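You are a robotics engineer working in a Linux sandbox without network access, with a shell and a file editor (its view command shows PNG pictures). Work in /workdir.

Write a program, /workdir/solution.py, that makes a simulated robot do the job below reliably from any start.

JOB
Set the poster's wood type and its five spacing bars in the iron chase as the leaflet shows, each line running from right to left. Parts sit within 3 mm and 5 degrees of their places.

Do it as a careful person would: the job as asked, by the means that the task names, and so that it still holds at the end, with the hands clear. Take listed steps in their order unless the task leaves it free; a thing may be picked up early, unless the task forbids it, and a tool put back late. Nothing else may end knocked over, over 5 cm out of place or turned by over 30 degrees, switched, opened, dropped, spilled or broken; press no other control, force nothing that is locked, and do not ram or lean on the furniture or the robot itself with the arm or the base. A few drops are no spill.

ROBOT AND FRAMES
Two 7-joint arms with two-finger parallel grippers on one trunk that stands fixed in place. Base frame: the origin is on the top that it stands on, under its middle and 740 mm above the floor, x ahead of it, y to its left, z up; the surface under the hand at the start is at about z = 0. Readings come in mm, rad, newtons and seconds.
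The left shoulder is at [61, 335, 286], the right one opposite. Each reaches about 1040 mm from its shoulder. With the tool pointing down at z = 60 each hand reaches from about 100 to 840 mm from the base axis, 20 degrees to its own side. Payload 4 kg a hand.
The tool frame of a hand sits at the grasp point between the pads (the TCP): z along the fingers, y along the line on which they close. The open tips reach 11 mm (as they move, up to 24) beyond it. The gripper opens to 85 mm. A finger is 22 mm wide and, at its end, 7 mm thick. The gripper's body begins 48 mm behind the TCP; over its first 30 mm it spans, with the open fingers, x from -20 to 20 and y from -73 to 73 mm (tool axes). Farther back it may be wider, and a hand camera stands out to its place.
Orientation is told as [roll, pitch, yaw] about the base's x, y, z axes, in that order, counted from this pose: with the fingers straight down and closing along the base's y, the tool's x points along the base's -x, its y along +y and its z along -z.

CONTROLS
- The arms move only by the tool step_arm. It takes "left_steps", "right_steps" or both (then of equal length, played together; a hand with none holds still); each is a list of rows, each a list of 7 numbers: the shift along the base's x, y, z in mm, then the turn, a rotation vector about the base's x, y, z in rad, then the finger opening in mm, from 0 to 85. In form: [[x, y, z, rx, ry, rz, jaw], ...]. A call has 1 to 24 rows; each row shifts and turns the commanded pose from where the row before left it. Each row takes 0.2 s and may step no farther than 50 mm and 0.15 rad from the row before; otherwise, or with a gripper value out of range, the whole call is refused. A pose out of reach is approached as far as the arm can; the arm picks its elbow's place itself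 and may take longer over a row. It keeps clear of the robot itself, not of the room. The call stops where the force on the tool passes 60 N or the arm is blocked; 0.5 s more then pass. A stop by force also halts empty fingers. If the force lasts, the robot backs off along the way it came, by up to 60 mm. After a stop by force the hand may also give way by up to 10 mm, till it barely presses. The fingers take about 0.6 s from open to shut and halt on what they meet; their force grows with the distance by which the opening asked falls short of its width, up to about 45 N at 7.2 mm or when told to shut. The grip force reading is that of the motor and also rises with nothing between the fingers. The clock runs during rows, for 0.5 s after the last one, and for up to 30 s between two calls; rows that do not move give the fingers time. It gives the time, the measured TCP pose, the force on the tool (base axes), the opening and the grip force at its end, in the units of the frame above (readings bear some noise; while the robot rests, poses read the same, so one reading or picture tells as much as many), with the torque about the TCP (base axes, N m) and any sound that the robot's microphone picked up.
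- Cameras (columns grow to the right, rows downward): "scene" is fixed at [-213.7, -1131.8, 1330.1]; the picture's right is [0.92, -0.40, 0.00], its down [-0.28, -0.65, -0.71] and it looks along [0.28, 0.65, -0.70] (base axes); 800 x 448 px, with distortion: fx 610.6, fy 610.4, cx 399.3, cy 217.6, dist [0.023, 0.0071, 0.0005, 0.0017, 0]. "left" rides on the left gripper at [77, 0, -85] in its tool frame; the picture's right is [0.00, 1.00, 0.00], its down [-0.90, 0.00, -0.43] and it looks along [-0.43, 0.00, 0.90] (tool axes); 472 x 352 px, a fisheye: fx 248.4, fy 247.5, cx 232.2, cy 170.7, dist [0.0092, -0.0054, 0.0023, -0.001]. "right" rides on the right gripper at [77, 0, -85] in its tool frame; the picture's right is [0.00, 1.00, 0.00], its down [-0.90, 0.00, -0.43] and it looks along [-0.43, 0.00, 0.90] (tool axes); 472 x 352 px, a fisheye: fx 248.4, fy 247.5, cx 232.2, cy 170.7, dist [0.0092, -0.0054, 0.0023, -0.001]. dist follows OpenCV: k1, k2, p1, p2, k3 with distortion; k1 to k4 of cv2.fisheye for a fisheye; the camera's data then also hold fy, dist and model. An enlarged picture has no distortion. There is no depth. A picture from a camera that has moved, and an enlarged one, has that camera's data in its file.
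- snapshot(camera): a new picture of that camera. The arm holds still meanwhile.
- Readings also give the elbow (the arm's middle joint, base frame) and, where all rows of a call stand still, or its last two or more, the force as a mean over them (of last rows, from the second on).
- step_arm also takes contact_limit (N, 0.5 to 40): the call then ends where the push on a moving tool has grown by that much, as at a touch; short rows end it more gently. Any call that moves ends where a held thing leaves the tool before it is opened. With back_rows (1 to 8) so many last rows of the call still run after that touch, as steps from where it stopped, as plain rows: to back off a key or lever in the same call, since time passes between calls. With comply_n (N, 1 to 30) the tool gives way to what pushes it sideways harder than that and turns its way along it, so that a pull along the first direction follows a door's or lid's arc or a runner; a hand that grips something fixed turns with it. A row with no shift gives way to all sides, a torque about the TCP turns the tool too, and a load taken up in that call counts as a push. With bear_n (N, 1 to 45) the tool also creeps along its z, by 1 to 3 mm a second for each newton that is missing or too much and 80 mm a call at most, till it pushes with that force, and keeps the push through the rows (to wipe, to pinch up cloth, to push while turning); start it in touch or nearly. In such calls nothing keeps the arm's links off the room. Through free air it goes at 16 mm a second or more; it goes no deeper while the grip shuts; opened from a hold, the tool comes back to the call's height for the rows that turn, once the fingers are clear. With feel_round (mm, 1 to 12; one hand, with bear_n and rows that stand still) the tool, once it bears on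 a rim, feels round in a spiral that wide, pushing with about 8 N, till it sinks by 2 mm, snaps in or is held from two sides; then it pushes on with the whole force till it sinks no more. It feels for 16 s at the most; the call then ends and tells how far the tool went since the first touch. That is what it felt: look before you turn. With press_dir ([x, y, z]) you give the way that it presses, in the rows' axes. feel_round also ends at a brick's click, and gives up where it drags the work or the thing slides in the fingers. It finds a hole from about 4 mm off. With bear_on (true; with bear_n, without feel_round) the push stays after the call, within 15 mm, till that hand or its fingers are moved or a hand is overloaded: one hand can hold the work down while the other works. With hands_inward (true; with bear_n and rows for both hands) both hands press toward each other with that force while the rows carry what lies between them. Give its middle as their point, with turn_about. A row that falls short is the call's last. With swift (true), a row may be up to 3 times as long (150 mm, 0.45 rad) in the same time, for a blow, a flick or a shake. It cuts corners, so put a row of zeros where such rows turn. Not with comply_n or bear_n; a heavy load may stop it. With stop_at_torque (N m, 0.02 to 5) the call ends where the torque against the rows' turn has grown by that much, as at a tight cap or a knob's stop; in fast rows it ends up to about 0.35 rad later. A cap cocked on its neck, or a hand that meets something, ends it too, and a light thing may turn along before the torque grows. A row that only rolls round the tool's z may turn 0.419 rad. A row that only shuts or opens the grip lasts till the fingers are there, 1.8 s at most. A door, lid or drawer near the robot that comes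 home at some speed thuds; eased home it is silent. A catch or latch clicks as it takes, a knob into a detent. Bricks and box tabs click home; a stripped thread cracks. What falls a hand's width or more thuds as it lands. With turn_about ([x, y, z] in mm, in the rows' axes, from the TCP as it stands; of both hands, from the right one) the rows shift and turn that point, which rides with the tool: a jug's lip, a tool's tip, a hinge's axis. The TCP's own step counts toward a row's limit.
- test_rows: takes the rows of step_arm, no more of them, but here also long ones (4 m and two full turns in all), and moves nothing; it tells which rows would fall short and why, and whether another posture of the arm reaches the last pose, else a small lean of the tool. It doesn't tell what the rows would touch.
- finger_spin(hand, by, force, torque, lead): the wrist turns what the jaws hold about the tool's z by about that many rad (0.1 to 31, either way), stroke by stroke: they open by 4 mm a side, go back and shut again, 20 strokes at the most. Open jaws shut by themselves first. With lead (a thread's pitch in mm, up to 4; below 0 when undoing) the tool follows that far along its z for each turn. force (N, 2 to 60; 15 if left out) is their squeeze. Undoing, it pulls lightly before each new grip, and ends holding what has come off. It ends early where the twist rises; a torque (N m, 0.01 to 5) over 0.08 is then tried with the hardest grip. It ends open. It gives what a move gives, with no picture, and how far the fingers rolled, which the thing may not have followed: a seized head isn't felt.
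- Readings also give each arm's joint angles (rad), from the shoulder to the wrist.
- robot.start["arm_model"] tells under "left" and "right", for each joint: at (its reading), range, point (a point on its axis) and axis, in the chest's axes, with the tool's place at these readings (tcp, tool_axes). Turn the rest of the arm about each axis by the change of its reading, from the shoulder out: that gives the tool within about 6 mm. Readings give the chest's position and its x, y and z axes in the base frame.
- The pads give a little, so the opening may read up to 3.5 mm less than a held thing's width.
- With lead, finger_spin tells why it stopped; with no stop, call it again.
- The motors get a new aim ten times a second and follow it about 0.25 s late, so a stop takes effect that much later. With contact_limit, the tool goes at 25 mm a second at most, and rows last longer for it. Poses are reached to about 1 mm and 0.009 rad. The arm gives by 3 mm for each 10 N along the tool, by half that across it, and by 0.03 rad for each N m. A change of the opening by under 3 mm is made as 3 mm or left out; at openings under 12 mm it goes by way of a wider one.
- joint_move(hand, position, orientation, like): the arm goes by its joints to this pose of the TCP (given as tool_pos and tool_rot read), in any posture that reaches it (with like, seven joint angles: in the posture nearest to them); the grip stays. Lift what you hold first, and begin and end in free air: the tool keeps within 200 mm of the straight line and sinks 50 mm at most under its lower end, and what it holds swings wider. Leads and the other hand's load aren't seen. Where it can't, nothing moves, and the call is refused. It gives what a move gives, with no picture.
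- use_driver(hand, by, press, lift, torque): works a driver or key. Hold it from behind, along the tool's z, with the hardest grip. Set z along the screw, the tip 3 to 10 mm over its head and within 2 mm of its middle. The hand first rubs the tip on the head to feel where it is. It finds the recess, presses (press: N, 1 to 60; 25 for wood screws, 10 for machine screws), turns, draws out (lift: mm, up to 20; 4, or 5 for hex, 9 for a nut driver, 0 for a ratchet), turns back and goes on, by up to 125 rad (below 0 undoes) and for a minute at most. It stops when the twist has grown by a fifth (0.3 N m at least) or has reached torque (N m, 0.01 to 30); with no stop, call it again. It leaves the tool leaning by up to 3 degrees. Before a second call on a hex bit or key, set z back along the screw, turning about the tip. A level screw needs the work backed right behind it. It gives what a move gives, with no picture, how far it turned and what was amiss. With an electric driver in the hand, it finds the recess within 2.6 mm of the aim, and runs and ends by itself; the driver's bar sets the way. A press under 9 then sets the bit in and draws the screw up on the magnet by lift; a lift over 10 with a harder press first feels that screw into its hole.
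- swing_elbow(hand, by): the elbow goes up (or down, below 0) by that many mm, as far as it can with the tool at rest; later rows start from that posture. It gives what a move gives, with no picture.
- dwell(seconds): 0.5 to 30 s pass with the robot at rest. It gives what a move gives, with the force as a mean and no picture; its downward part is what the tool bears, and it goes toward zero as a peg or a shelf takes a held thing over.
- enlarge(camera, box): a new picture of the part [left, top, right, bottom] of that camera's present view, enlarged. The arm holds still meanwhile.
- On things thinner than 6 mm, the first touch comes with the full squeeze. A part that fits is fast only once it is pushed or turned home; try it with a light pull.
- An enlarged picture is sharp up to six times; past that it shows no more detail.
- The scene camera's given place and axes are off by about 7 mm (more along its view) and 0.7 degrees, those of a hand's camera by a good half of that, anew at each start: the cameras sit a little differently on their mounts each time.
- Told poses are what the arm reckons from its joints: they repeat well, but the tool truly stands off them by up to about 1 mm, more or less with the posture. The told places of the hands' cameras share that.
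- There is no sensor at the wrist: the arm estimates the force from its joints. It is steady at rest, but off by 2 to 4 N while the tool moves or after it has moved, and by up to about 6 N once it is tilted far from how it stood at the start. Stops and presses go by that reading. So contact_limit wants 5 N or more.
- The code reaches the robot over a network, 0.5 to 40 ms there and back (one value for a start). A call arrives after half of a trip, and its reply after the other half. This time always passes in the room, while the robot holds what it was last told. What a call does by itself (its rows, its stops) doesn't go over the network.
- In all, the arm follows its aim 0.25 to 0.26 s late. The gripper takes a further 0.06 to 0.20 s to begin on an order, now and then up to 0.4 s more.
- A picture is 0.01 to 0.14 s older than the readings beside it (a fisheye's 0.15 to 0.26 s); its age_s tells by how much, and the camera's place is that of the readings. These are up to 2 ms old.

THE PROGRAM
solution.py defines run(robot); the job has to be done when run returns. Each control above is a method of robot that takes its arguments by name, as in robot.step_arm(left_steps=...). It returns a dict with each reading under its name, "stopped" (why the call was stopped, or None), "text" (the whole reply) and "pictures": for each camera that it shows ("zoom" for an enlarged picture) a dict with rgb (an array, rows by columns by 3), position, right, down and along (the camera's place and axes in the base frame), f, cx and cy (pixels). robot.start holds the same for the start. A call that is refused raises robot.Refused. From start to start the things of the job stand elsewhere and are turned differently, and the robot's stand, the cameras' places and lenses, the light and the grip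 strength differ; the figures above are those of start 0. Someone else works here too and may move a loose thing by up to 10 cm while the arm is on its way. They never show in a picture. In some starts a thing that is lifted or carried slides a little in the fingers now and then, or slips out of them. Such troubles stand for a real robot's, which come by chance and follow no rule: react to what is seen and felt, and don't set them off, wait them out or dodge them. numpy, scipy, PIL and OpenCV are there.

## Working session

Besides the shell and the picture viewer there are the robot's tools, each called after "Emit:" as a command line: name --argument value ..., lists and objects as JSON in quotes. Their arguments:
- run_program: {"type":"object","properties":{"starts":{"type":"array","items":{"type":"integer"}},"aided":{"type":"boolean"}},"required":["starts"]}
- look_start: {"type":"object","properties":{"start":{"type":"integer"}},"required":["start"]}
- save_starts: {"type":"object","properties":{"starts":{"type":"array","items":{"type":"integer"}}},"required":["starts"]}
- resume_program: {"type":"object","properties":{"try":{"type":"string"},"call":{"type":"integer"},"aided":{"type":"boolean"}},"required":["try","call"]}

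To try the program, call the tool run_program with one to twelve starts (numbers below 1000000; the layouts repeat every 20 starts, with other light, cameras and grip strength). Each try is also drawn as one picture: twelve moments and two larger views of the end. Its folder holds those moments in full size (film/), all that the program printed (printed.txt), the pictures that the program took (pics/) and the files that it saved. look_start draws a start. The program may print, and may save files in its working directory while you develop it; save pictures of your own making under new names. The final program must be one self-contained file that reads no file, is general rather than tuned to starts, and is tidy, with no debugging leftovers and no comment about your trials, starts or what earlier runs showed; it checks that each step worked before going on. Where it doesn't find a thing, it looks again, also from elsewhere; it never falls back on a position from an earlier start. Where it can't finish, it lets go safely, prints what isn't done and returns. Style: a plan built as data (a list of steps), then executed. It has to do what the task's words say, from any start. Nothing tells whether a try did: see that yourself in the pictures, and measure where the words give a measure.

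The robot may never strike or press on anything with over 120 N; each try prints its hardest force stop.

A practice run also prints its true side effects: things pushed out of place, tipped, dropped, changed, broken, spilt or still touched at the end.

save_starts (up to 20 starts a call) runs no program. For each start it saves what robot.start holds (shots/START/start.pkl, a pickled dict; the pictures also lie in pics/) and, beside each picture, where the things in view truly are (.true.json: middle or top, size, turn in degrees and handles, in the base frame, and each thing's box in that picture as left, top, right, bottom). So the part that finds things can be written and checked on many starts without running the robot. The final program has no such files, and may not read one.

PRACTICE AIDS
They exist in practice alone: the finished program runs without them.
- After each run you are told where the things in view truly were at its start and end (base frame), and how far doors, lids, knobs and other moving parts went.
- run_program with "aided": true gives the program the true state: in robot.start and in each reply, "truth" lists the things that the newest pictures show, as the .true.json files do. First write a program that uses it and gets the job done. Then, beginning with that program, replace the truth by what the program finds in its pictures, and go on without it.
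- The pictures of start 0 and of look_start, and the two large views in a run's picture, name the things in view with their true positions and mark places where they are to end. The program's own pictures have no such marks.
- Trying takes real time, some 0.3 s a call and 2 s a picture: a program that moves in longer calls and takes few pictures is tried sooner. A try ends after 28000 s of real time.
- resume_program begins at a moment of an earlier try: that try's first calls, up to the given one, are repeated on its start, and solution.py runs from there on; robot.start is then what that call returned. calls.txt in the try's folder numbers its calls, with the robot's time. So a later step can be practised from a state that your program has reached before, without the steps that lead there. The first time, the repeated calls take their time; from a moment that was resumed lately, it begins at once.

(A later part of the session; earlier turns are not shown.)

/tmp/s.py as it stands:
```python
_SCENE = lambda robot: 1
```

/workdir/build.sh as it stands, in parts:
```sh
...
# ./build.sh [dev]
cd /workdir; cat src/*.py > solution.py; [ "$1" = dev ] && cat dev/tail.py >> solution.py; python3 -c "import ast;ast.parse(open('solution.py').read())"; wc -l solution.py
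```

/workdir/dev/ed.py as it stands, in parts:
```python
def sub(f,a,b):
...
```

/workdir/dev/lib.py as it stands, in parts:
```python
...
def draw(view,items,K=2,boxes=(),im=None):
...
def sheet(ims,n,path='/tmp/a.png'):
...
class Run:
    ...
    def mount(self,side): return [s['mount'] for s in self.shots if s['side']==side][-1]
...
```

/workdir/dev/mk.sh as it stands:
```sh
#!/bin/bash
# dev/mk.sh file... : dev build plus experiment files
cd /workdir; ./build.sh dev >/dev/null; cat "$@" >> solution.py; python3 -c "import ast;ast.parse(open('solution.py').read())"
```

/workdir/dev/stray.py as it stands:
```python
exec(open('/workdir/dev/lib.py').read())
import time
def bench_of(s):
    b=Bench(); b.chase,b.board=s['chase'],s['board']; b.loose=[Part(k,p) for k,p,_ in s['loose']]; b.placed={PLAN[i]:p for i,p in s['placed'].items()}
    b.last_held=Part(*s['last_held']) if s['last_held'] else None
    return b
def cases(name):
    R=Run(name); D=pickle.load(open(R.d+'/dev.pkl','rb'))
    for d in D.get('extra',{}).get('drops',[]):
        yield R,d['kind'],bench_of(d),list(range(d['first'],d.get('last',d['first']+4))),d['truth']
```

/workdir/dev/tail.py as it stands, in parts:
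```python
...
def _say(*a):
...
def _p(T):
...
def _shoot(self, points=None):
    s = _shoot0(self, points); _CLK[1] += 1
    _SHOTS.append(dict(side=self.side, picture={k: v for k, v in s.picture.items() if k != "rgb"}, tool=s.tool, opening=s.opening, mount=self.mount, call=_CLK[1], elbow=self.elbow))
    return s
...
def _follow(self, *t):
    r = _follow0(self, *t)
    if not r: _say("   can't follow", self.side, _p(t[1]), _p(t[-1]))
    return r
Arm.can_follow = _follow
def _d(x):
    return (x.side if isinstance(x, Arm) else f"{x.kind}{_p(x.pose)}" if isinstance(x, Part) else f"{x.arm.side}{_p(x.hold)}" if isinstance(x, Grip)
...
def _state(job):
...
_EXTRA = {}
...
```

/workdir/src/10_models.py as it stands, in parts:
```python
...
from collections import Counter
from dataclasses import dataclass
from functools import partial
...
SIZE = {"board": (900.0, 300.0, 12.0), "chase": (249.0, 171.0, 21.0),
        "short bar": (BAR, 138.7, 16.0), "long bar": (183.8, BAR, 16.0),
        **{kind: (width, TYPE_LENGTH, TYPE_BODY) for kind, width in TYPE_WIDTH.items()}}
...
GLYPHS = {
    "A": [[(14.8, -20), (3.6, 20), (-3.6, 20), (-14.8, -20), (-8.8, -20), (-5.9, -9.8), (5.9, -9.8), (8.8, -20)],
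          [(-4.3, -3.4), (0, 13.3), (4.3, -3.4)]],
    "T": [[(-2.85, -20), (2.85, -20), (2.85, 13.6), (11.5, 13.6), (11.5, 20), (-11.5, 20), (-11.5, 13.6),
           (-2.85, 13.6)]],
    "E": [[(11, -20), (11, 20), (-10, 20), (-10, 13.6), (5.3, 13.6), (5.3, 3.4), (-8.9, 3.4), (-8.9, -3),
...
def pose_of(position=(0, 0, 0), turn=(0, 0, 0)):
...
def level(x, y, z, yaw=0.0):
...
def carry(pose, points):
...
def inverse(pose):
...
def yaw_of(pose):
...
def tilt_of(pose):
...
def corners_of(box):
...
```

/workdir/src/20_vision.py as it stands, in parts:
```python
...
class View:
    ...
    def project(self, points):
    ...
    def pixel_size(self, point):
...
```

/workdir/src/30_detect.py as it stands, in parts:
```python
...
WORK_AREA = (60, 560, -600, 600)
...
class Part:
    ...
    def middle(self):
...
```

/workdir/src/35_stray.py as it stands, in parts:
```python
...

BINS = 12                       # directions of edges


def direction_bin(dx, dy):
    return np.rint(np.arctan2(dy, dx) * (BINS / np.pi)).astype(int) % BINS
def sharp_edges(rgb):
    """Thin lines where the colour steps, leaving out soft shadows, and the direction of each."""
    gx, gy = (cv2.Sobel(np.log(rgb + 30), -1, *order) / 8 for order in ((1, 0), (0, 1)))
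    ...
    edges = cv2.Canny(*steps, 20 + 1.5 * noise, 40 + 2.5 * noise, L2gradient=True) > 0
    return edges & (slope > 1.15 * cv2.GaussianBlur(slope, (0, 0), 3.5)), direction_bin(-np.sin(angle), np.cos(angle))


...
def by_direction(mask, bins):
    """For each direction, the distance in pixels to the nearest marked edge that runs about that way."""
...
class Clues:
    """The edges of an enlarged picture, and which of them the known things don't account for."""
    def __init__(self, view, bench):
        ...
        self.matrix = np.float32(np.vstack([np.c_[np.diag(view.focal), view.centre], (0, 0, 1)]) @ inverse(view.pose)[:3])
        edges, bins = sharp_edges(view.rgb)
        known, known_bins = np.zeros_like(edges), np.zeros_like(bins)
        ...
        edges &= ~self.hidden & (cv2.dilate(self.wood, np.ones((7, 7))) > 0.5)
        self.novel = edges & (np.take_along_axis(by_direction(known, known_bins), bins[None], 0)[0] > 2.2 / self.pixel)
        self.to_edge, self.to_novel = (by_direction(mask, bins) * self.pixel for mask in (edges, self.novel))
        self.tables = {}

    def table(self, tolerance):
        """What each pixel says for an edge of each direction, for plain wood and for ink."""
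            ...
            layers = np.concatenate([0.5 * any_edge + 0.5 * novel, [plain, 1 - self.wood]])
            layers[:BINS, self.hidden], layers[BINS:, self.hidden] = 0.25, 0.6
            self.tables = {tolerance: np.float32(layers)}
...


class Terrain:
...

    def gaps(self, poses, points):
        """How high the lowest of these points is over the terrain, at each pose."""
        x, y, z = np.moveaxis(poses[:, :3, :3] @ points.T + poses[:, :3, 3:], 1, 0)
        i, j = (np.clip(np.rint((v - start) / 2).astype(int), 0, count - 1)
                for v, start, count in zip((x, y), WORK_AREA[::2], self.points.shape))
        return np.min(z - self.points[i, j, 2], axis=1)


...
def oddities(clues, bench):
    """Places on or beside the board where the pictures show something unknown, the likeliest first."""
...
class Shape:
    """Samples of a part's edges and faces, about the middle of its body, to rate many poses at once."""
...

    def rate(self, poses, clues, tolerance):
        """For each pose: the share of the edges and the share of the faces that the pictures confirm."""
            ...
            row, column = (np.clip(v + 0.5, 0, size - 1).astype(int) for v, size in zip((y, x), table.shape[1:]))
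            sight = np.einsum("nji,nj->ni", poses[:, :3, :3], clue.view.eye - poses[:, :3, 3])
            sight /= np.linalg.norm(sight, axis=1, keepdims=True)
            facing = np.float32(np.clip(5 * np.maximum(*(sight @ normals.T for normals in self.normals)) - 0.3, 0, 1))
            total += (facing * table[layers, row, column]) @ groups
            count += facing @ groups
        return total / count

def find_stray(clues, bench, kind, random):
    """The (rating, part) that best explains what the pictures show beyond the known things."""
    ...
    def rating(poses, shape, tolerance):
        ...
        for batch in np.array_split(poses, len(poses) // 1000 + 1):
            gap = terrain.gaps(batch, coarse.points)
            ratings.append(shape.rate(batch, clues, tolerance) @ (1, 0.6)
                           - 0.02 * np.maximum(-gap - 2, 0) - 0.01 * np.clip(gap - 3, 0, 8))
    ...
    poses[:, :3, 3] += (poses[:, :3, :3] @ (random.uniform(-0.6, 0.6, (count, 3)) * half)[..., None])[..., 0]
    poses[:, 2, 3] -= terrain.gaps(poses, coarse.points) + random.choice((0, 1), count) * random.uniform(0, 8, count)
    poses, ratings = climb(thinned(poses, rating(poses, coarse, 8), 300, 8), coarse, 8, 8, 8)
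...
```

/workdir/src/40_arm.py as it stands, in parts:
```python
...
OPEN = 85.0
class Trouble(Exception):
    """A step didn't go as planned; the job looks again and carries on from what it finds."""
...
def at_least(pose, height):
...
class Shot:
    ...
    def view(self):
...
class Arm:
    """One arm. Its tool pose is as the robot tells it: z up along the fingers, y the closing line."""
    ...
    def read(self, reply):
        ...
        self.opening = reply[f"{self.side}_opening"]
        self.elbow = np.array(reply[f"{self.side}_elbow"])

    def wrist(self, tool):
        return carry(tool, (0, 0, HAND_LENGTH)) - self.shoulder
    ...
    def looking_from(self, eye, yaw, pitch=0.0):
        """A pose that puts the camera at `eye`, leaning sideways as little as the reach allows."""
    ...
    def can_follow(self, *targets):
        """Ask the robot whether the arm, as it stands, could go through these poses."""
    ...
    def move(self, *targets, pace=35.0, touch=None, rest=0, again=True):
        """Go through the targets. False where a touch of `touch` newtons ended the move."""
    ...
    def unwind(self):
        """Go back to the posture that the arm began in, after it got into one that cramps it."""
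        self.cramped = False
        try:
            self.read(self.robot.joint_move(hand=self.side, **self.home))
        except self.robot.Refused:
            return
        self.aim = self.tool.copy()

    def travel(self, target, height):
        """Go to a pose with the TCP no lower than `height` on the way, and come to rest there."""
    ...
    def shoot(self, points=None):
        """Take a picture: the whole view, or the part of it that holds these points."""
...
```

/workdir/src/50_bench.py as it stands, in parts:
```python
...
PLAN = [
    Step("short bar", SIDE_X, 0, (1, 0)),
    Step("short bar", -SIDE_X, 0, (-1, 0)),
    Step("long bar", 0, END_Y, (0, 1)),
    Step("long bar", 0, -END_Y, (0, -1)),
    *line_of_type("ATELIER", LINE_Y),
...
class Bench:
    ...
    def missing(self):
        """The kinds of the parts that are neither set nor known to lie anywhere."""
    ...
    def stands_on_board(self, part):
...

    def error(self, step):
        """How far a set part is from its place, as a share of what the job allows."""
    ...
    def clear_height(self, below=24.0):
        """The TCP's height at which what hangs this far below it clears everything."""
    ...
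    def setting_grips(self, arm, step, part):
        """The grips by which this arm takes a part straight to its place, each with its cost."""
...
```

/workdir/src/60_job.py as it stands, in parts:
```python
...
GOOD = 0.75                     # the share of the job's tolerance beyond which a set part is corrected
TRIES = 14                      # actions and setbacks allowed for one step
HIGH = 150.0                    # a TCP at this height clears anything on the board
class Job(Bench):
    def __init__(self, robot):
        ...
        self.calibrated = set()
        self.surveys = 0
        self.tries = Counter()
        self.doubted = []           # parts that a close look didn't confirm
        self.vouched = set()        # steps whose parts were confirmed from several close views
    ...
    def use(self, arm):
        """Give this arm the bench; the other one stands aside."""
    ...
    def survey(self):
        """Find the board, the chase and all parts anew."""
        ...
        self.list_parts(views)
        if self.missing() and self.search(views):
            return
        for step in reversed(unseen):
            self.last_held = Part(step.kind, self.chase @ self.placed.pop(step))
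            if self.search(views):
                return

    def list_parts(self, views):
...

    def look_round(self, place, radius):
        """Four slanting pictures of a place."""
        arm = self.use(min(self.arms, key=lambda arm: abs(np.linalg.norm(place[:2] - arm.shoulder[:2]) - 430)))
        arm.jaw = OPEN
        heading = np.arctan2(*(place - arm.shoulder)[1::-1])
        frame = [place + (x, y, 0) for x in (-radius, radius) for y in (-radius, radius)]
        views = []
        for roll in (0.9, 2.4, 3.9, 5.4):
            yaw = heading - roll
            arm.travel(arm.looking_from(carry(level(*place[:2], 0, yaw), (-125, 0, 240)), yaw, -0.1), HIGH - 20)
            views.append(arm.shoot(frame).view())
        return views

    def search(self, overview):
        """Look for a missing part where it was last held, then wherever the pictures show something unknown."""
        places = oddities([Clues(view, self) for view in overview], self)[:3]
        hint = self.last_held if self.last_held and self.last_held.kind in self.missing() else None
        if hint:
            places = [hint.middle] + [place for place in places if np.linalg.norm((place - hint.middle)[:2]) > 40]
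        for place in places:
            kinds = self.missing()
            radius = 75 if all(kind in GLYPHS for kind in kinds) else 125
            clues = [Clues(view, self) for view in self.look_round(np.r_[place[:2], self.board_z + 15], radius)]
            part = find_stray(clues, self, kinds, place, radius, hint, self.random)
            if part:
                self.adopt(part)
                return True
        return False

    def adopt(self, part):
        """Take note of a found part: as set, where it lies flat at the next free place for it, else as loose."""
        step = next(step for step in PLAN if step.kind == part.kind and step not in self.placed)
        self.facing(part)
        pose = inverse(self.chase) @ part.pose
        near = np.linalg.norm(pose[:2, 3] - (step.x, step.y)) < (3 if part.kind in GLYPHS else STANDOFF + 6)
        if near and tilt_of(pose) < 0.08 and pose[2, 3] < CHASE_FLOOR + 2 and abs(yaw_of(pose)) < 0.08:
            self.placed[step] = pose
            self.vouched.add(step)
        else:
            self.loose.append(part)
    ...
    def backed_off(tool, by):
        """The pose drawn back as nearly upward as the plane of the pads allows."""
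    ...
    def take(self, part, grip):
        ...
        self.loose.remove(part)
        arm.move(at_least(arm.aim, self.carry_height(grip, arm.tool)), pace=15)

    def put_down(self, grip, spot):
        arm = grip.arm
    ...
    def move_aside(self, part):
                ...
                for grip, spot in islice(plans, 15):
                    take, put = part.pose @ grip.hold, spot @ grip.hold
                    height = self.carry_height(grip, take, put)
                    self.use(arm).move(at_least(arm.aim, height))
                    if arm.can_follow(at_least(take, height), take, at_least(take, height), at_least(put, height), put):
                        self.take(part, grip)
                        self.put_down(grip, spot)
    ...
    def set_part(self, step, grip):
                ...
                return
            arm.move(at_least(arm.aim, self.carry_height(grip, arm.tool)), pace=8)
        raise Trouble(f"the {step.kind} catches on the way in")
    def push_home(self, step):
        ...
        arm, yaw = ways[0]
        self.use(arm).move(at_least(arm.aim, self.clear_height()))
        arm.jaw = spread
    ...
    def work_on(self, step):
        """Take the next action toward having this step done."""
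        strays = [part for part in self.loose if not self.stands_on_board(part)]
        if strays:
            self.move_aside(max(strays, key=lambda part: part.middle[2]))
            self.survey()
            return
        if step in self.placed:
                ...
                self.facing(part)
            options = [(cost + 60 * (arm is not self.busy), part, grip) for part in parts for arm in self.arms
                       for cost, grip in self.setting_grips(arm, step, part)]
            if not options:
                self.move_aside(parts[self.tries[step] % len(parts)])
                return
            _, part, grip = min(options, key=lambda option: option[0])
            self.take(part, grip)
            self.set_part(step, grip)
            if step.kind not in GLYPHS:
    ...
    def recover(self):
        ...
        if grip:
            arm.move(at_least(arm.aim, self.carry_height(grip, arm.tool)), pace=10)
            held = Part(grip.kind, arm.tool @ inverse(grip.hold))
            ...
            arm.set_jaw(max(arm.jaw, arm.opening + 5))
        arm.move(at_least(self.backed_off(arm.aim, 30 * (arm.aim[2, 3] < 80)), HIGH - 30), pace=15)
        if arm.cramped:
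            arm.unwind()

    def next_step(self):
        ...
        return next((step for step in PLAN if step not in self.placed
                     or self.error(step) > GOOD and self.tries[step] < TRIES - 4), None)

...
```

View /tmp/a.png

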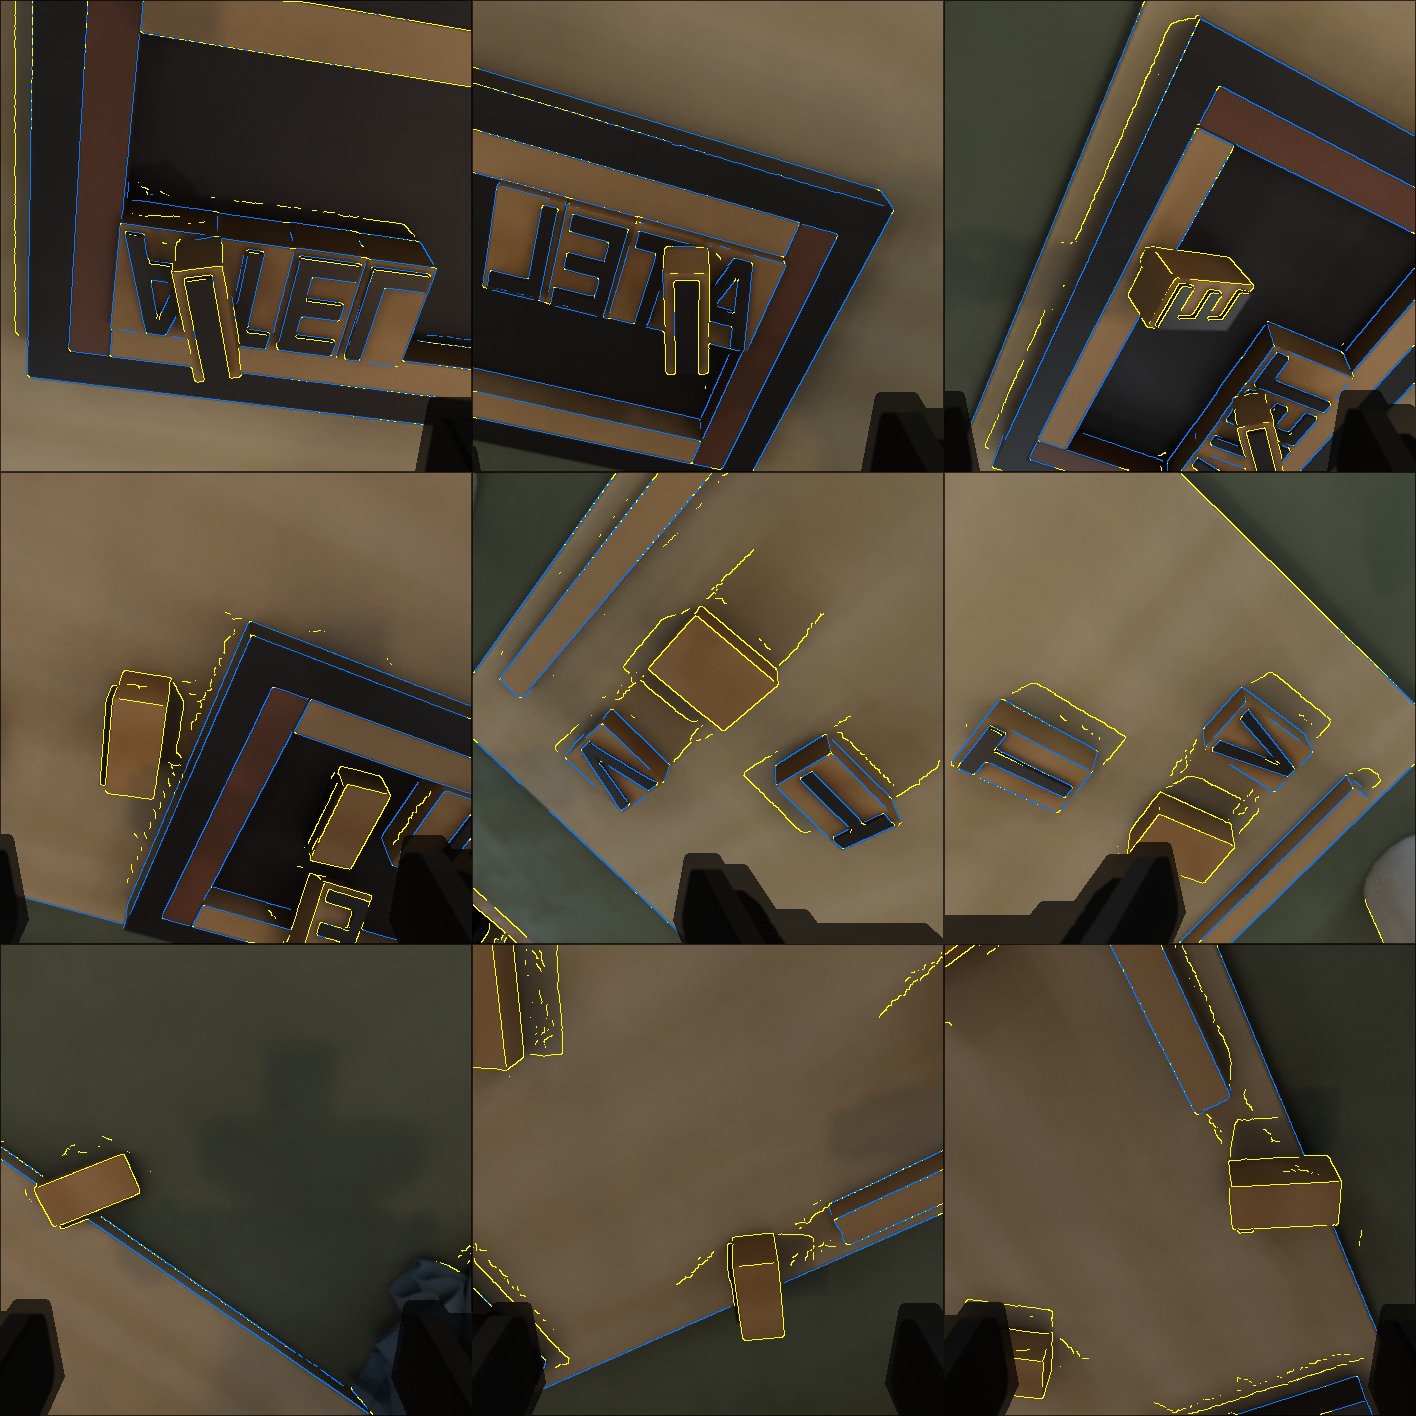

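```bash
cd /workdir && cat >> dev/stray.py <<'EOF'
def crop(view,part,K=1,size=200,half=None):
    im=draw(view,[(part.kind,part.pose)],2)
    c=view.project(part.middle)*2; h=int(2*(half or (45 if part.kind in GLYPHS else 110))/view.pixel_size(part.middle))
    im=cv2.getRectSubPix(im,(2*h,2*h),(float(c[0]),float(c[1])))
    return cv2.resize(im,(size,size),interpolation=cv2.INTER_AREA)
def nearest_truth(truth,part):
    name={'short bar':'short spacing','long bar':'long spacing','!':'exclam'}.get(part.kind,'letter %s '%part.kind.lower())
    c=[t for t in truth if name in t['name']]
    if not c: return 'no truth'
    t=min(c,key=lambda t:np.linalg.norm(part.middle-t['centre']))
    return 'err %s tilt %d/%d'%(np.round(part.middle-t['centre'],1),np.degrees(tilt_of(part.pose)),t['tilt'])
EOF
python3 - <<'EOF'
exec(open('dev/stray.py').read())
ims=[]
for R,kind,b,ids,truth in cases('026_start5'):
    clues=[Clues(R.view(i),b) for i in ids]
    t=time.time(); r,p=find_stray(clues,b,kind,np.random.default_rng(0))
    sh=Shape(kind,4); s=sh.rate((p.pose@pose_of((0,0,SIZE[kind][2]/2)))[None],clues,1.8)[0]
    print(kind,'%.1fs'%(time.time()-t),'%.2f'%r,s,p.middle,nearest_truth(truth,p),len(sh.points),len(Shape(kind,9).points))
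    ims+=[crop(c.view,p,size=240) for c in clues]
sheet(ims,4)
EOF
```

```text
I 1.4s 1.08 [0.59 0.81] [291.22  70.01  53.73] err [1.2 1.  1.7] tilt 1/0 165 104
E 1.4s 1.06 [0.58 0.8 ] [222.63 158.11  40.08] err [-68.4  49.1  11.1] tilt 29/0 199 120
R 1.6s 1.03 [0.66 0.62] [285.91 280.56  26.88] err [ 35.9 -82.4   2.9] tilt 90/0 212 128
O 1.4s 1.20 [0.76 0.74] [ 246.16 -283.53   22.89] err [ 1.2  0.5 -1.1] tilt 179/180 210 126
! 1.1s 1.12 [0.68 0.74] [471.29 389.94  13.73] no truth 163 105
T 1.2s 1.20 [0.73 0.78] [ 170.82 -129.86   26.12] err [-120.2 -212.9   -2.9] tilt 89/0 182 114
```

View /tmp/a.png

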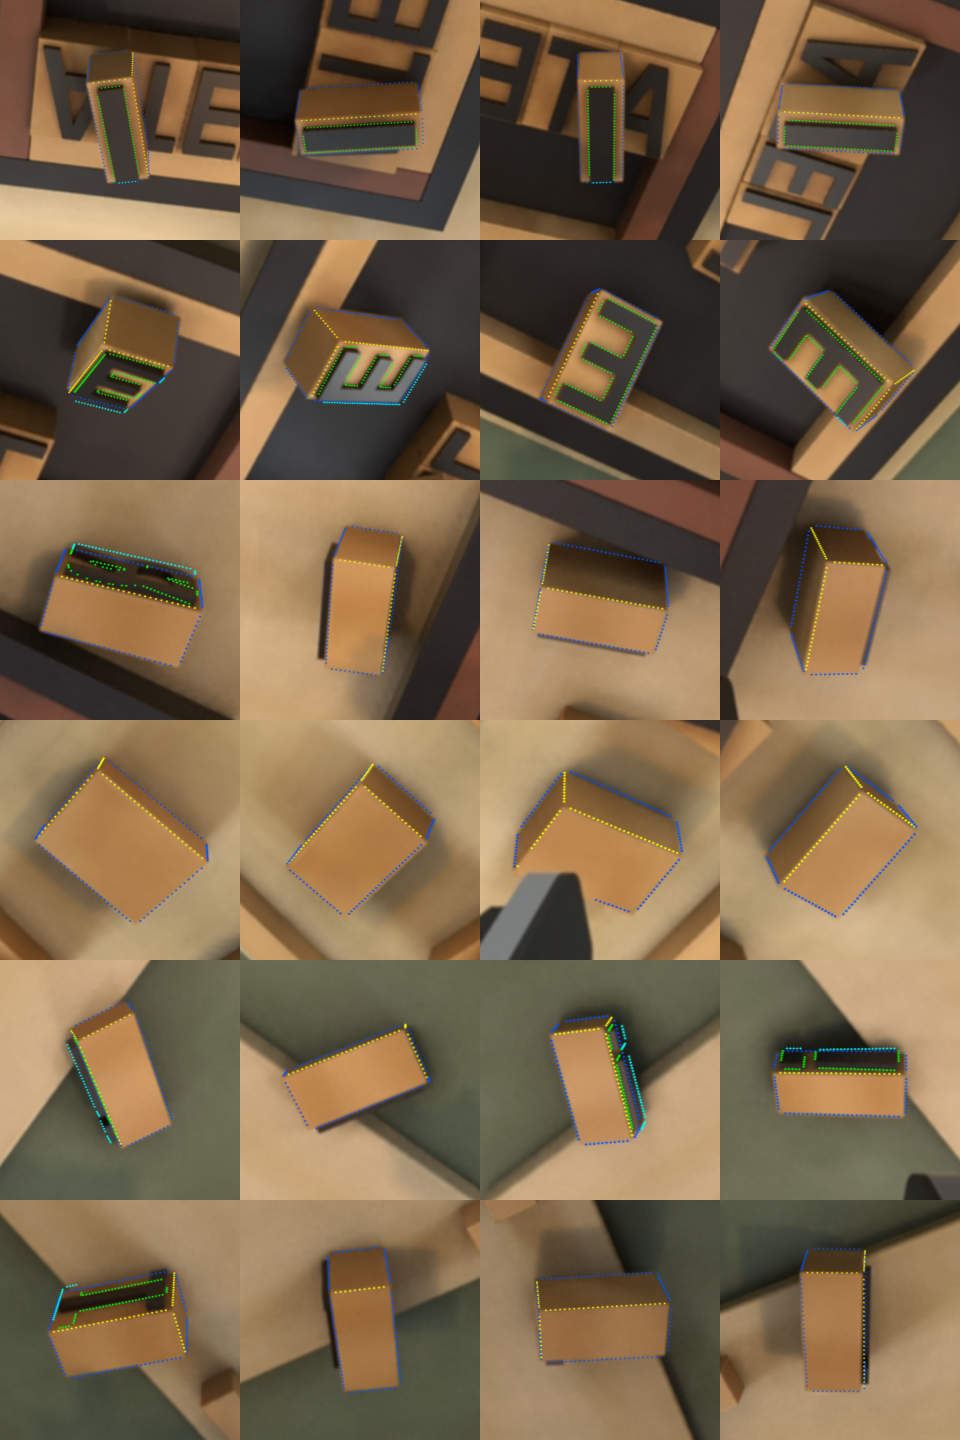

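```bash
cd /workdir && cat >> dev/stray.py <<'EOF'
def searches(name):
    R=Run(name); D=pickle.load(open(R.d+'/dev.pkl','rb'))
    S=D['searches']
    for k,s in enumerate(S):
        if s['what']=='look_round':
            b=bench_of(s); yield R,b.missing(),b,list(range(s['shot'],s['shot']+4)),s['args']
def check(R,kind,b,ids,truth=None,seeds=4):
    clues=[Clues(R.view(i),b) for i in ids]
    res=[find_stray(clues,b,kind,np.random.default_rng(s)) for s in range(seeds)]
    r,p=max(res,key=lambda x:x[0])
    def dev(q): return np.abs(np.sort(corners_of(q.box),0)-np.sort(corners_of(p.box),0)).max()
    b.loose.append(p); c2=[Clues(R.view(i),b) for i in ids]; r2,p2=find_stray(c2,b,kind,np.random.default_rng(0)); b.loose.pop()
    print('%-9s'%kind,' '.join('%.2f/%.1f'%(x,dev(q)) for x,q in res),'at',np.round(p.middle),'tilt %d'%np.degrees(tilt_of(p.pose)),'| next %.2f'%r2,np.round(p2.middle))
    return clues,p
EOF
python3 - <<'EOF'
exec(open('dev/stray.py').read())
for R,kind,b,ids,truth in cases('026_start5'): check(R,kind,b,ids)
ims=[]
for R,kinds,b,ids,args in list(searches('025_start5'))[:5]:
    clues,p=check(R,'short bar',b,ids); ims+=[crop(c.view,p,size=280) for c in clues]
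sheet(ims,4)
EOF
```

```text
I         1.08/0.3 1.08/0.4 1.08/0.7 1.09/0.0 at [291.  70.  54.] tilt 1 | next 0.72 [357. 142.  28.]
E         1.06/1.1 1.06/0.6 1.07/0.0 1.05/2.0 at [223. 158.  40.] tilt 31 | next 0.73 [291. 106.  51.]
R         1.03/0.4 1.03/0.8 1.03/0.5 1.04/0.0 at [286. 281.  27.] tilt 91 | next 0.75 [287. 278.  28.]
O         1.20/0.0 1.20/0.4 1.19/0.4 1.19/0.5 at [ 246. -284.   23.] tilt 179 | next 0.67 [ 252. -318.   29.]
!         1.12/0.9 1.12/0.9 1.13/0.0 1.12/0.4 at [471. 390.  14.] tilt 81 | next 0.80 [471. 390.  14.]
T         1.20/0.3 1.21/0.0 1.20/0.5 1.21/0.4 at [ 171. -130.   26.] tilt 90 | next 0.97 [ 342. -101.   24.]
short bar 1.15/0.7 1.15/0.6 1.15/0.0 1.15/0.7 at [310.  28.  38.] tilt 10 | next 0.81 [405. 106.  22.]
short bar 1.06/0.6 1.08/0.5 1.07/0.2 1.08/0.0 at [313.  29.  38.] tilt 11 | next 0.71 [279.  -7.  28.]
short bar 1.08/0.5 1.09/0.0 1.08/0.7 1.07/0.6 at [317.  28.  39.] tilt 11 | next 0.73 [300.  -7.  28.]
short bar 1.09/0.6 1.09/0.5 1.09/0.7 1.09/0.0 at [321.  27.  41.] tilt 14 | next 0.70 [257.  -8.  27.]
short bar 1.11/0.3 1.12/0.6 1.11/0.4 1.13/0.0 at [320.  34.  40.] tilt 12 | next 0.72 [260.  -7.  28.]
```

View /tmp/a.png

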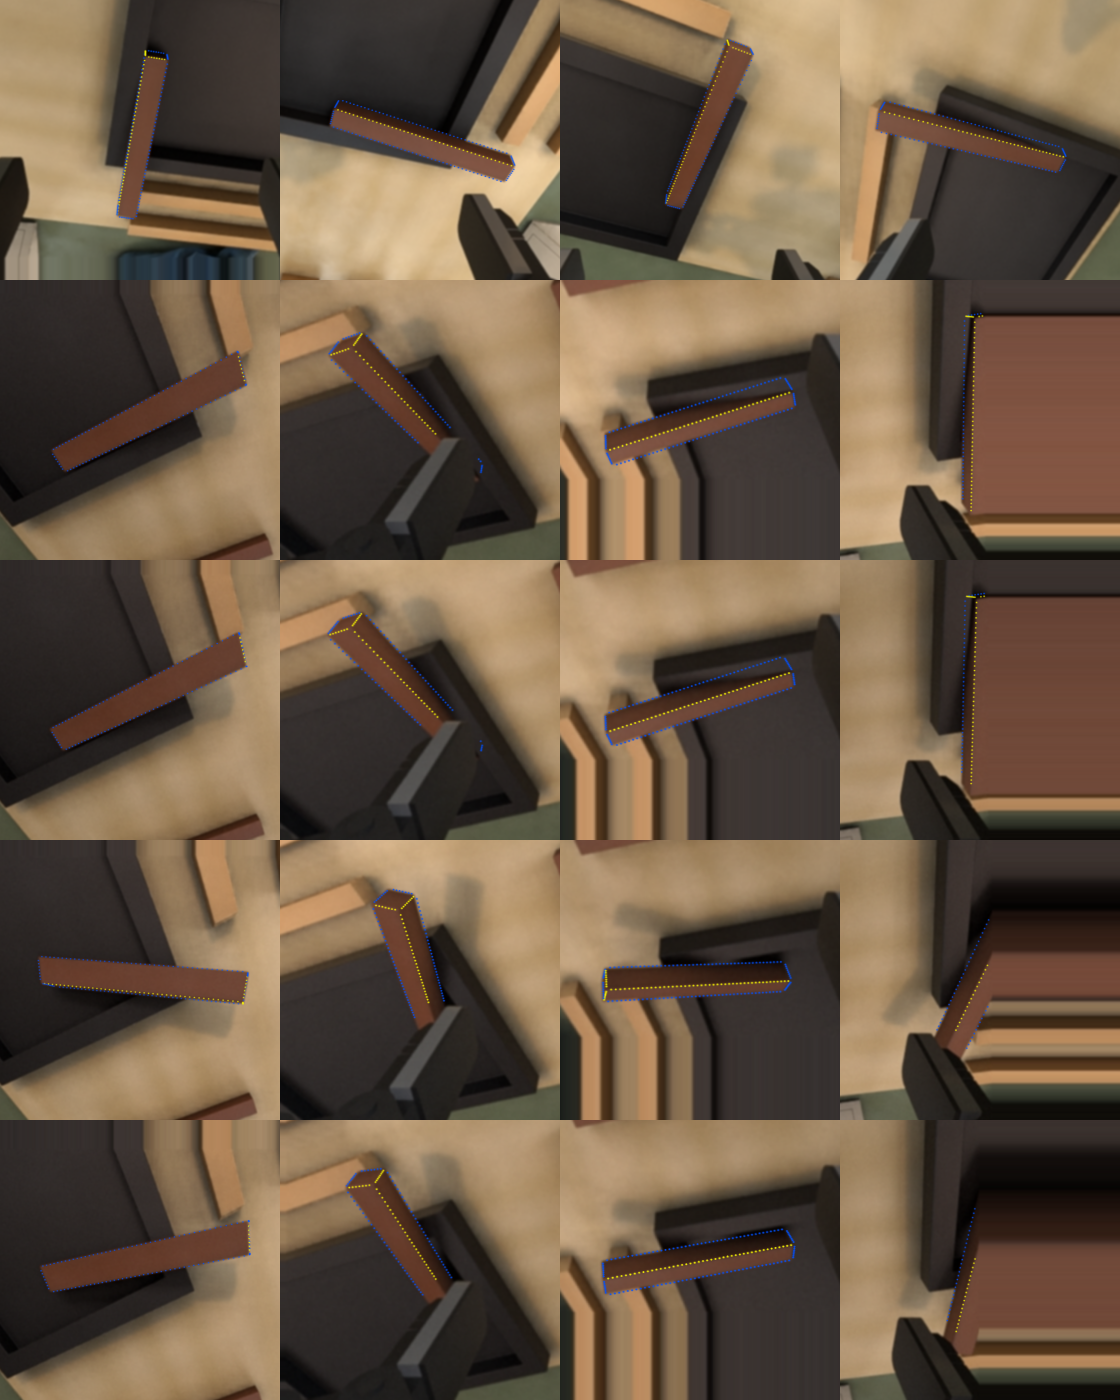

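```bash
cd /workdir && python3 - <<'EOF'
exec(open('dev/ed.py').read())
F='35_stray.py'
sub(F,'''BINS = 12                       # directions of edges
''','''BINS = 12                       # directions of edges
UNSEEN = (0.3, 0.6)             # what a hidden edge and a hidden face count for
FOUND = 0.9                     # the rating from which a pose is believed
''')
sub(F,"layers[:BINS, self.hidden], layers[BINS:, self.hidden] = 0.25, 0.6","layers[:BINS, self.hidden], layers[BINS:, self.hidden] = UNSEEN")
sub(F,'''    def gaps(self, poses, points):
        """How high the lowest of these points is over the terrain, at each pose."""
        x, y, z = np.moveaxis(poses[:, :3, :3] @ points.T + poses[:, :3, 3:], 1, 0)
        i, j = (np.clip(np.rint((v - start) / 2).astype(int), 0, count - 1)
                for v, start, count in zip((x, y), WORK_AREA[::2], self.points.shape))
        return np.min(z - self.points[i, j, 2], axis=1)
''','''    def gaps(self, poses, points, shifts=0):
        """How high each of these points is over the terrain, at each pose."""
        x, y, z = np.moveaxis(poses[:, :3, :3] @ points.T + (poses[:, :3, 3] + shifts)[..., None], 1, 0)
        i, j = (np.clip(np.rint((v - start) / 2).astype(int), 0, count - 1)
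                for v, start, count in zip((x, y), WORK_AREA[::2], self.points.shape))
        return z - self.points[i, j, 2]
''')
sub(F,'''    def rate(self, poses, clues, tolerance):''','''    def rate(self, poses, clues, terrain, tolerance):''')
sub(F,'''            sight = np.einsum("nji,nj->ni", poses[:, :3, :3], clue.view.eye - poses[:, :3, 3])
            sight /= np.linalg.norm(sight, axis=1, keepdims=True)
            facing = np.float32(np.clip(5 * np.maximum(*(sight @ normals.T for normals in self.normals)) - 0.3, 0, 1))
            total += (facing * table[layers, row, column]) @ groups
            count += facing @ groups
''','''            sight = clue.view.eye - poses[:, :3, 3]
            sight /= np.linalg.norm(sight, axis=1, keepdims=True)
            covered = np.minimum(*(terrain.gaps(poses, self.points, reach * sight) for reach in (5, 13))) < -1
            sight = np.einsum("nji,nj->ni", poses[:, :3, :3], sight)
            facing = np.clip(5 * np.maximum(*(sight @ normals.T for normals in self.normals)) - 0.3, 0, 1) * (1 - 0.7 * covered)
            total += (facing * np.where(covered, np.where(self.edge, *UNSEEN), table[layers, row, column])) @ groups
            count += facing @ groups
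''')
sub(F,'''            gap = terrain.gaps(batch, coarse.points)
            ratings.append(shape.rate(batch, clues, tolerance) @ (1, 0.6)''','''            gap = terrain.gaps(batch, coarse.points).min(1)
            ratings.append(shape.rate(batch, clues, terrain, tolerance) @ (1, 0.6)''')
sub(F,"terrain.gaps(poses, coarse.points) + random","terrain.gaps(poses, coarse.points).min(1) + random")
sub(F,'''        self.novel = edges & (np.take_along_axis(by_direction(known, known_bins), bins[None], 0)[0] > 2.2 / self.pixel)
        self.to_edge, self.to_novel = (by_direction(mask, bins) * self.pixel for mask in (edges, self.novel))
''','''        novel = edges & (np.take_along_axis(by_direction(known, known_bins), bins[None], 0)[0] > 2.2 / self.pixel)
        self.to_edge, self.to_novel = (by_direction(mask, bins) * self.pixel for mask in (edges, novel))
        self.novel = novel * np.clip(slope / 0.03, 0, 1)
''')
sub(F,"edges, bins = sharp_edges(view.rgb)","edges, bins, slope = sharp_edges(view.rgb)")
sub(F,'''leaving out soft shadows, and the direction of each."""''','''leaving out soft shadows, with their directions and strengths."""''')
sub(F,'''    return edges & (slope > 1.15 * cv2.GaussianBlur(slope, (0, 0), 3.5)), direction_bin(-np.sin(angle), np.cos(angle))''',
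'''    sharp = slope > 1.15 * cv2.GaussianBlur(slope, (0, 0), 3.5)
    return edges & sharp, direction_bin(-np.sin(angle), np.cos(angle)), slope''')

F='40_arm.py'
sub(F,'''        self.elbow = np.array(reply[f"{self.side}_elbow"])
''','''        self.elbow = np.array(reply[f"{self.side}_elbow"])
        self.joints = np.array(reply[f"{self.side}_joint angles"])
''')
sub(F,'''        """Go back to the posture that the arm began in, after it got into one that cramps it."""
        self.cramped = False
        try:
            self.read(self.robot.joint_move(hand=self.side, **self.home))
        except self.robot.Refused:
            return
        self.aim = self.tool.copy()
''','''        """Go back to the posture that the arm began in, if it has got into one that cramps it."""
        if not (self.cramped or self.joints[5] < 0 or np.abs(self.joints[[2, 4]]).max() > 2):
            return
        for target in (at_least(self.aim, 150), level(*self.home["position"], yaw_of(self.aim))):
            with suppress(Trouble):
                self.move(target)
        if self.tool[2, 3] < 90:
            raise Trouble(f"the {self.side} arm can't get clear")
        with suppress(self.robot.Refused):
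            self.read(self.robot.joint_move(hand=self.side, **self.home))
        self.aim, self.cramped = self.tool.copy(), False

    def rise(self, height, pace=15.0):
        if self.aim[2, 3] < height - 1:
            self.move(at_least(self.aim, height), pace=pace)
''')
sub('10_models.py',"from dataclasses import","from contextlib import suppress\nfrom dataclasses import")

F='50_bench.py'
sub(F,'''    def error(self, step):''','''    def strays(self):
        return [part for part in self.loose if not self.stands_on_board(part)]

    def error(self, step):''')

F='60_job.py'
sub(F,"TRIES = 14 ","TRIES = 20 ")
sub(F,"self.tries[step] < TRIES - 4","self.tries[step] < TRIES - 6")
sub(F,'''        self.surveys = 0
''','''        self.surveys = 0
        self.vain_searches = 0
''')
sub(F,'''        if self.missing() and self.search(views):
            return
        for step in reversed(unseen):
            self.last_held = Part(step.kind, self.chase @ self.placed.pop(step))
            if self.search(views):
                return
''','''        while self.missing() and self.search(views):
            pass
        for step in reversed(unseen):
            if not self.strays():       # else a stray may merely hide it
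                self.last_held = Part(step.kind, self.chase @ self.placed.pop(step))
                self.search(views)
        self.vain_searches = self.vain_searches + 1 if self.missing() else 0
        if 0 < self.vain_searches < 3 and not self.strays():
            raise Trouble(f"not found: {', '.join(self.missing())}")
''')
s=open('src/60_job.py').read()
a=s.index('    def look_round(self'); b=s.index('    def adopt(self')
s=s[:a]+'''    def look_round(self, place, radius):
        """Slanting pictures of a place from up to four sides."""
        arm = self.use(min(self.arms, key=lambda arm: abs(np.linalg.norm(place[:2] - arm.shoulder[:2]) - 430)))
        arm.jaw = OPEN
        arm.rise(HIGH)
        heading = np.arctan2(*(place - arm.shoulder)[1::-1])
        frame = [(place[0] + x, place[1] + y, self.board_z + 15) for x in (-radius, radius) for y in (-radius, radius)]
        views = []
        for roll in (1.1, 2.5, 3.8, 5.1):
            yaw = heading - roll
            pose = arm.looking_from(carry(level(*place[:2], 0, yaw), (-125, 0, 240)), yaw, -0.1)
            if arm.can_follow(pose):
                arm.travel(pose, HIGH - 20)
                views.append(arm.shoot(frame).view())
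        return views

    def search(self, overview):
        """Look closely for a missing part where it was last held, and where the overview shows something unknown."""
        kinds = sorted(set(self.missing()))
        radius = 75 if all(kind in GLYPHS for kind in kinds) else 115
        places = oddities([Clues(view, self) for view in overview], self)
        if self.last_held and self.last_held.kind in kinds:
            hint = self.last_held.middle
            places = [hint] + [place for place in places if np.linalg.norm((place - hint)[:2]) > 40]
        while places:
            place = places.pop(0)
            clues = [Clues(view, self) for view in self.look_round(place, radius)]
            if len(clues) < 2:
                continue
            rating, part = max((find_stray(clues, self, kind, self.random) for kind in kinds), key=lambda pair: pair[0])
            if rating > FOUND - 0.06 and np.linalg.norm((part.middle - place)[:2]) > 45:
                clues = [Clues(view, self) for view in self.look_round(part.middle, radius)] or clues
                rating, part = find_stray(clues, self, part.kind, self.random)
            if rating > FOUND:
                self.adopt(part)
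                return True
        return False

'''+s[b:]
s=s.replace("while places:\n            place = places.pop(0)\n","for place in places:\n")
open('src/60_job.py','w').write(s)
sub(F,'''        arm.move(at_least(arm.aim, self.carry_height(grip, arm.tool)), pace=15)

    def put_down''','''        arm.rise(self.carry_height(grip, arm.tool))

    def can_carry(self, part, grip, spot):
        """Ask the robot whether the arm could bring the part from where it is to the spot."""
        take, put = part.pose @ grip.hold, spot @ grip.hold
        height = self.carry_height(grip, take, put)
        self.use(grip.arm).rise(height)
        return grip.arm.can_follow(self.backed_off(take, 60), take, at_least(take, height), at_least(put, height), put)

    def put_down''')
sub(F,'''                    take, put = part.pose @ grip.hold, spot @ grip.hold
                    height = self.carry_height(grip, take, put)
                    self.use(arm).move(at_least(arm.aim, height))
                    if arm.can_follow(at_least(take, height), take, at_least(take, height), at_least(put, height), put):
''','''                    if self.can_carry(part, grip, spot):
''')
sub(F,"            arm.move(at_least(arm.aim, self.carry_height(grip, arm.tool)), pace=8)","            arm.rise(self.carry_height(grip, arm.tool), pace=8)")
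sub(F,"        self.use(arm).move(at_least(arm.aim, self.clear_height()))","        self.use(arm).rise(self.clear_height())")
sub(F,'''        strays = [part for part in self.loose if not self.stands_on_board(part)]
        if strays:
            self.move_aside(max(strays, key=lambda part: part.middle[2]))
            self.survey()
''','''        if self.strays():
            self.move_aside(max(self.strays(), key=lambda part: part.middle[2]))
            self.recover()
            self.survey()
''')
sub(F,'''            options = [(cost + 60 * (arm is not self.busy), part, grip) for part in parts for arm in self.arms
                       for cost, grip in self.setting_grips(arm, step, part)]
            if not options:
                self.move_aside(parts[self.tries[step] % len(parts)])
                return
            _, part, grip = min(options, key=lambda option: option[0])
            self.take(part, grip)
''','''            vary = 50 * max(self.tries[step] - 3, 0)    # after setbacks, other grips get their turn
            options = sorted(((cost + 60 * (arm is not self.busy) + self.random.uniform(0, vary), part, grip)
                              for part in parts for arm in self.arms for cost, grip in self.setting_grips(arm, step, part)),
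                             key=lambda option: option[0])
            part, grip = next(((part, grip) for _, part, grip in options if self.can_carry(part, grip, self.chase @ step.slot)),
                              (parts[self.tries[step] % len(parts)], None))
            if grip is None:
                self.move_aside(part)
                return
            self.take(part, grip)
''')
sub(F,"            arm.move(at_least(arm.aim, self.carry_height(grip, arm.tool)), pace=10)","            arm.rise(self.carry_height(grip, arm.tool), pace=10)")
sub(F,'''        arm.move(at_least(self.backed_off(arm.aim, 30 * (arm.aim[2, 3] < 80)), HIGH - 30), pace=15)
        if arm.cramped:
            arm.unwind()
''','''        with suppress(Trouble):
            clear = self.backed_off(arm.aim, 30 * (arm.aim[2, 3] < 80))
            arm.move(clear, at_least(clear, HIGH - 20), level(*clear[:2, 3], HIGH, yaw_of(clear)), pace=20)
        arm.unwind()
''')
sub('dev/tail.py','elbow=self.elbow))','elbow=self.elbow, joints=self.joints))')
sub('dev/tail.py','''_say("   can't follow", self.side, _p(t[1]), _p(t[-1]))''','''_say("   can't follow", self.side, _p(t[:2][-1]), _p(t[-1]), [l for l in self.robot.last["text"].splitlines() if "row" in l][:1])''')
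sub('dev/tail.py','''def _d(x):''','''_unwind0 = Arm.unwind
def _unwind(self):
    before, calls = self.joints, self.robot.calls
    _unwind0(self)
    if self.robot.calls > calls: _say("   unwound", self.side, before, "->", self.joints)
Arm.unwind = _unwind
_stray0 = find_stray
def find_stray(clues, bench, kind, random):
    r, p = _stray0(clues, bench, kind, random)
    _say("   stray", kind, "views", len(clues), "last shot", len(_SHOTS) - 1, "rating %.2f" % r, _p(p.pose), "tilt %.0f" % np.degrees(tilt_of(p.pose)))
    _EXTRA.setdefault("strays", []).append(dict(_state(bench), kind=kind, ids=list(range(len(_SHOTS) - len(clues), len(_SHOTS))), rating=r, pose=p.pose))
    return r, p
def _d(x):''')
EOF
cat > dev/slips.py <<'EOF'


# ---- injected slips: the jaws open in mid move at a random moment of a carry
_SLIP = dict(rng=None, due=None, left=0)
_send1 = Arm.send
def _send_slip(self, rows, **o):
    s = _SLIP
    if s["rng"] is None:
        s["rng"], s["left"] = np.random.default_rng(int(_SEED + abs(self.mount[0, 3]) * 1e5) % 2 ** 31), _COUNT
    if not self.holding:
        s["due"] = None
        return _send1(self, rows, **o)
    if s["due"] is None:
        s["due"] = int(s["rng"].integers(0, 34)) if s["left"] and s["rng"].random() < _ODDS else 10 ** 6
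    if s["due"] >= len(rows):
        s["due"] -= len(rows)
        return _send1(self, rows, **o)
    k, wide = s["due"], min(85.0, self.holding.width + 8)
    s["left"] -= 1; s["due"] = 10 ** 6
    rows = rows[:k] + [[*row[:6], wide] for row in (rows[k:k + 3] + [[0] * 7] * 2)[:3]]
    r = dict(_send1(self, rows[-24:], **o) if len(rows) <= 24 else (_send1(self, rows[:-3], **o), _send1(self, rows[-3:], **o))[1])
    _say("   SLIP", self.holding.kind, "at", _p(self.tool))
    r["stopped"], self.opening = "slip", self.jaw
    return r
Arm.send = _send_slip
EOF
python3 - <<'EOF'
exec(open('dev/stray.py').read())
C=list(cases('026_start5'))
for R,kind,b,ids,truth in C: 
    clues,p=check(R,kind,b,ids,seeds=2)
    if kind=='I':
        b.loose.append(p)
        for k in (6,7,2,0):
            pose=b.placed.pop(PLAN[k]); c,q=check(R,PLAN[k].kind,b,ids,seeds=2); print('     packed', (inverse(b.chase@pose)@q.pose)[:3,3]); b.placed[PLAN[k]]=pose
R=Run('025_start5'); D=pickle.load(open(R.d+'/dev.pkl','rb'))
for s in [s for s in D['searches'] if s['what']=='search'][:4]:
    b=bench_of(s); b.last_held=None; n=s['shot']; n-=1 if b.placed or s is D['searches'][0] else 0
    print([np.round(p).tolist() for p in oddities([Clues(R.view(i),b) for i in range(n-6,n)],b)])
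EOF
```

```text
I         1.09/0.3 1.09/0.0 at [291.  70.  54.] tilt 1 | next 0.75 [358. 153.  30.]
E         0.82/0.5 0.82/0.0 at [292. 110.  30.] tilt 3 | next 0.74 [363. 151.  31.]
     packed [0.18 1.19 0.97]
L         0.94/0.9 0.97/0.0 at [292. 136.  30.] tilt 1 | next 0.78 [363. 153.  30.]
     packed [-0.88  0.76  0.6 ]
long bar  0.90/0.0 0.89/1.1 at [323. 128.  27.] tilt 5 | next 0.77 [274.  -9.  28.]
     packed [-0.38 -0.23  1.65]
short bar 1.01/0.0 0.87/57.2 at [261.  28.  26.] tilt 1 | next 0.79 [277.  -5.  29.]
     packed [-0.92  0.37  0.48]
E         1.05/0.8 1.05/0.0 at [222. 158.  40.] tilt 29 | next 0.73 [291. 106.  51.]
R         1.05/0.0 1.03/0.5 at [286. 281.  27.] tilt 90 | next 0.78 [277. 176.  20.]
O         1.19/0.0 1.19/0.9 at [ 246. -283.   23.] tilt 179 | next 0.67 [ 249. -315.   24.]
!         1.12/0.0 1.11/0.9 at [473. 392.  13.] tilt 100 | next 0.79 [471. 390.  13.]
T         1.21/0.0 1.20/3.0 at [ 171. -130.   26.] tilt 89 | next 0.99 [ 342. -101.   24.]
[[370.0, 22.0, 12.0], [288.0, 34.0, 17.0], [496.0, -170.0, 0.0]]
[[370.0, 16.0, 13.0], [298.0, 34.0, 18.0], [324.0, 352.0, 36.0]]
[[330.0, 26.0, 18.0], [256.0, 32.0, 18.0], [406.0, 424.0, 13.0]]
[[300.0, 34.0, 18.0], [374.0, -8.0, 13.0], [234.0, -422.0, 1.0]]
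```

```bash
cd /workdir
echo '_SEED, _ODDS, _COUNT = 1, 0.4, 8' > /tmp/s.py; dev/mk.sh dev/slips.py /tmp/s.py
```

```text
(no output)
```

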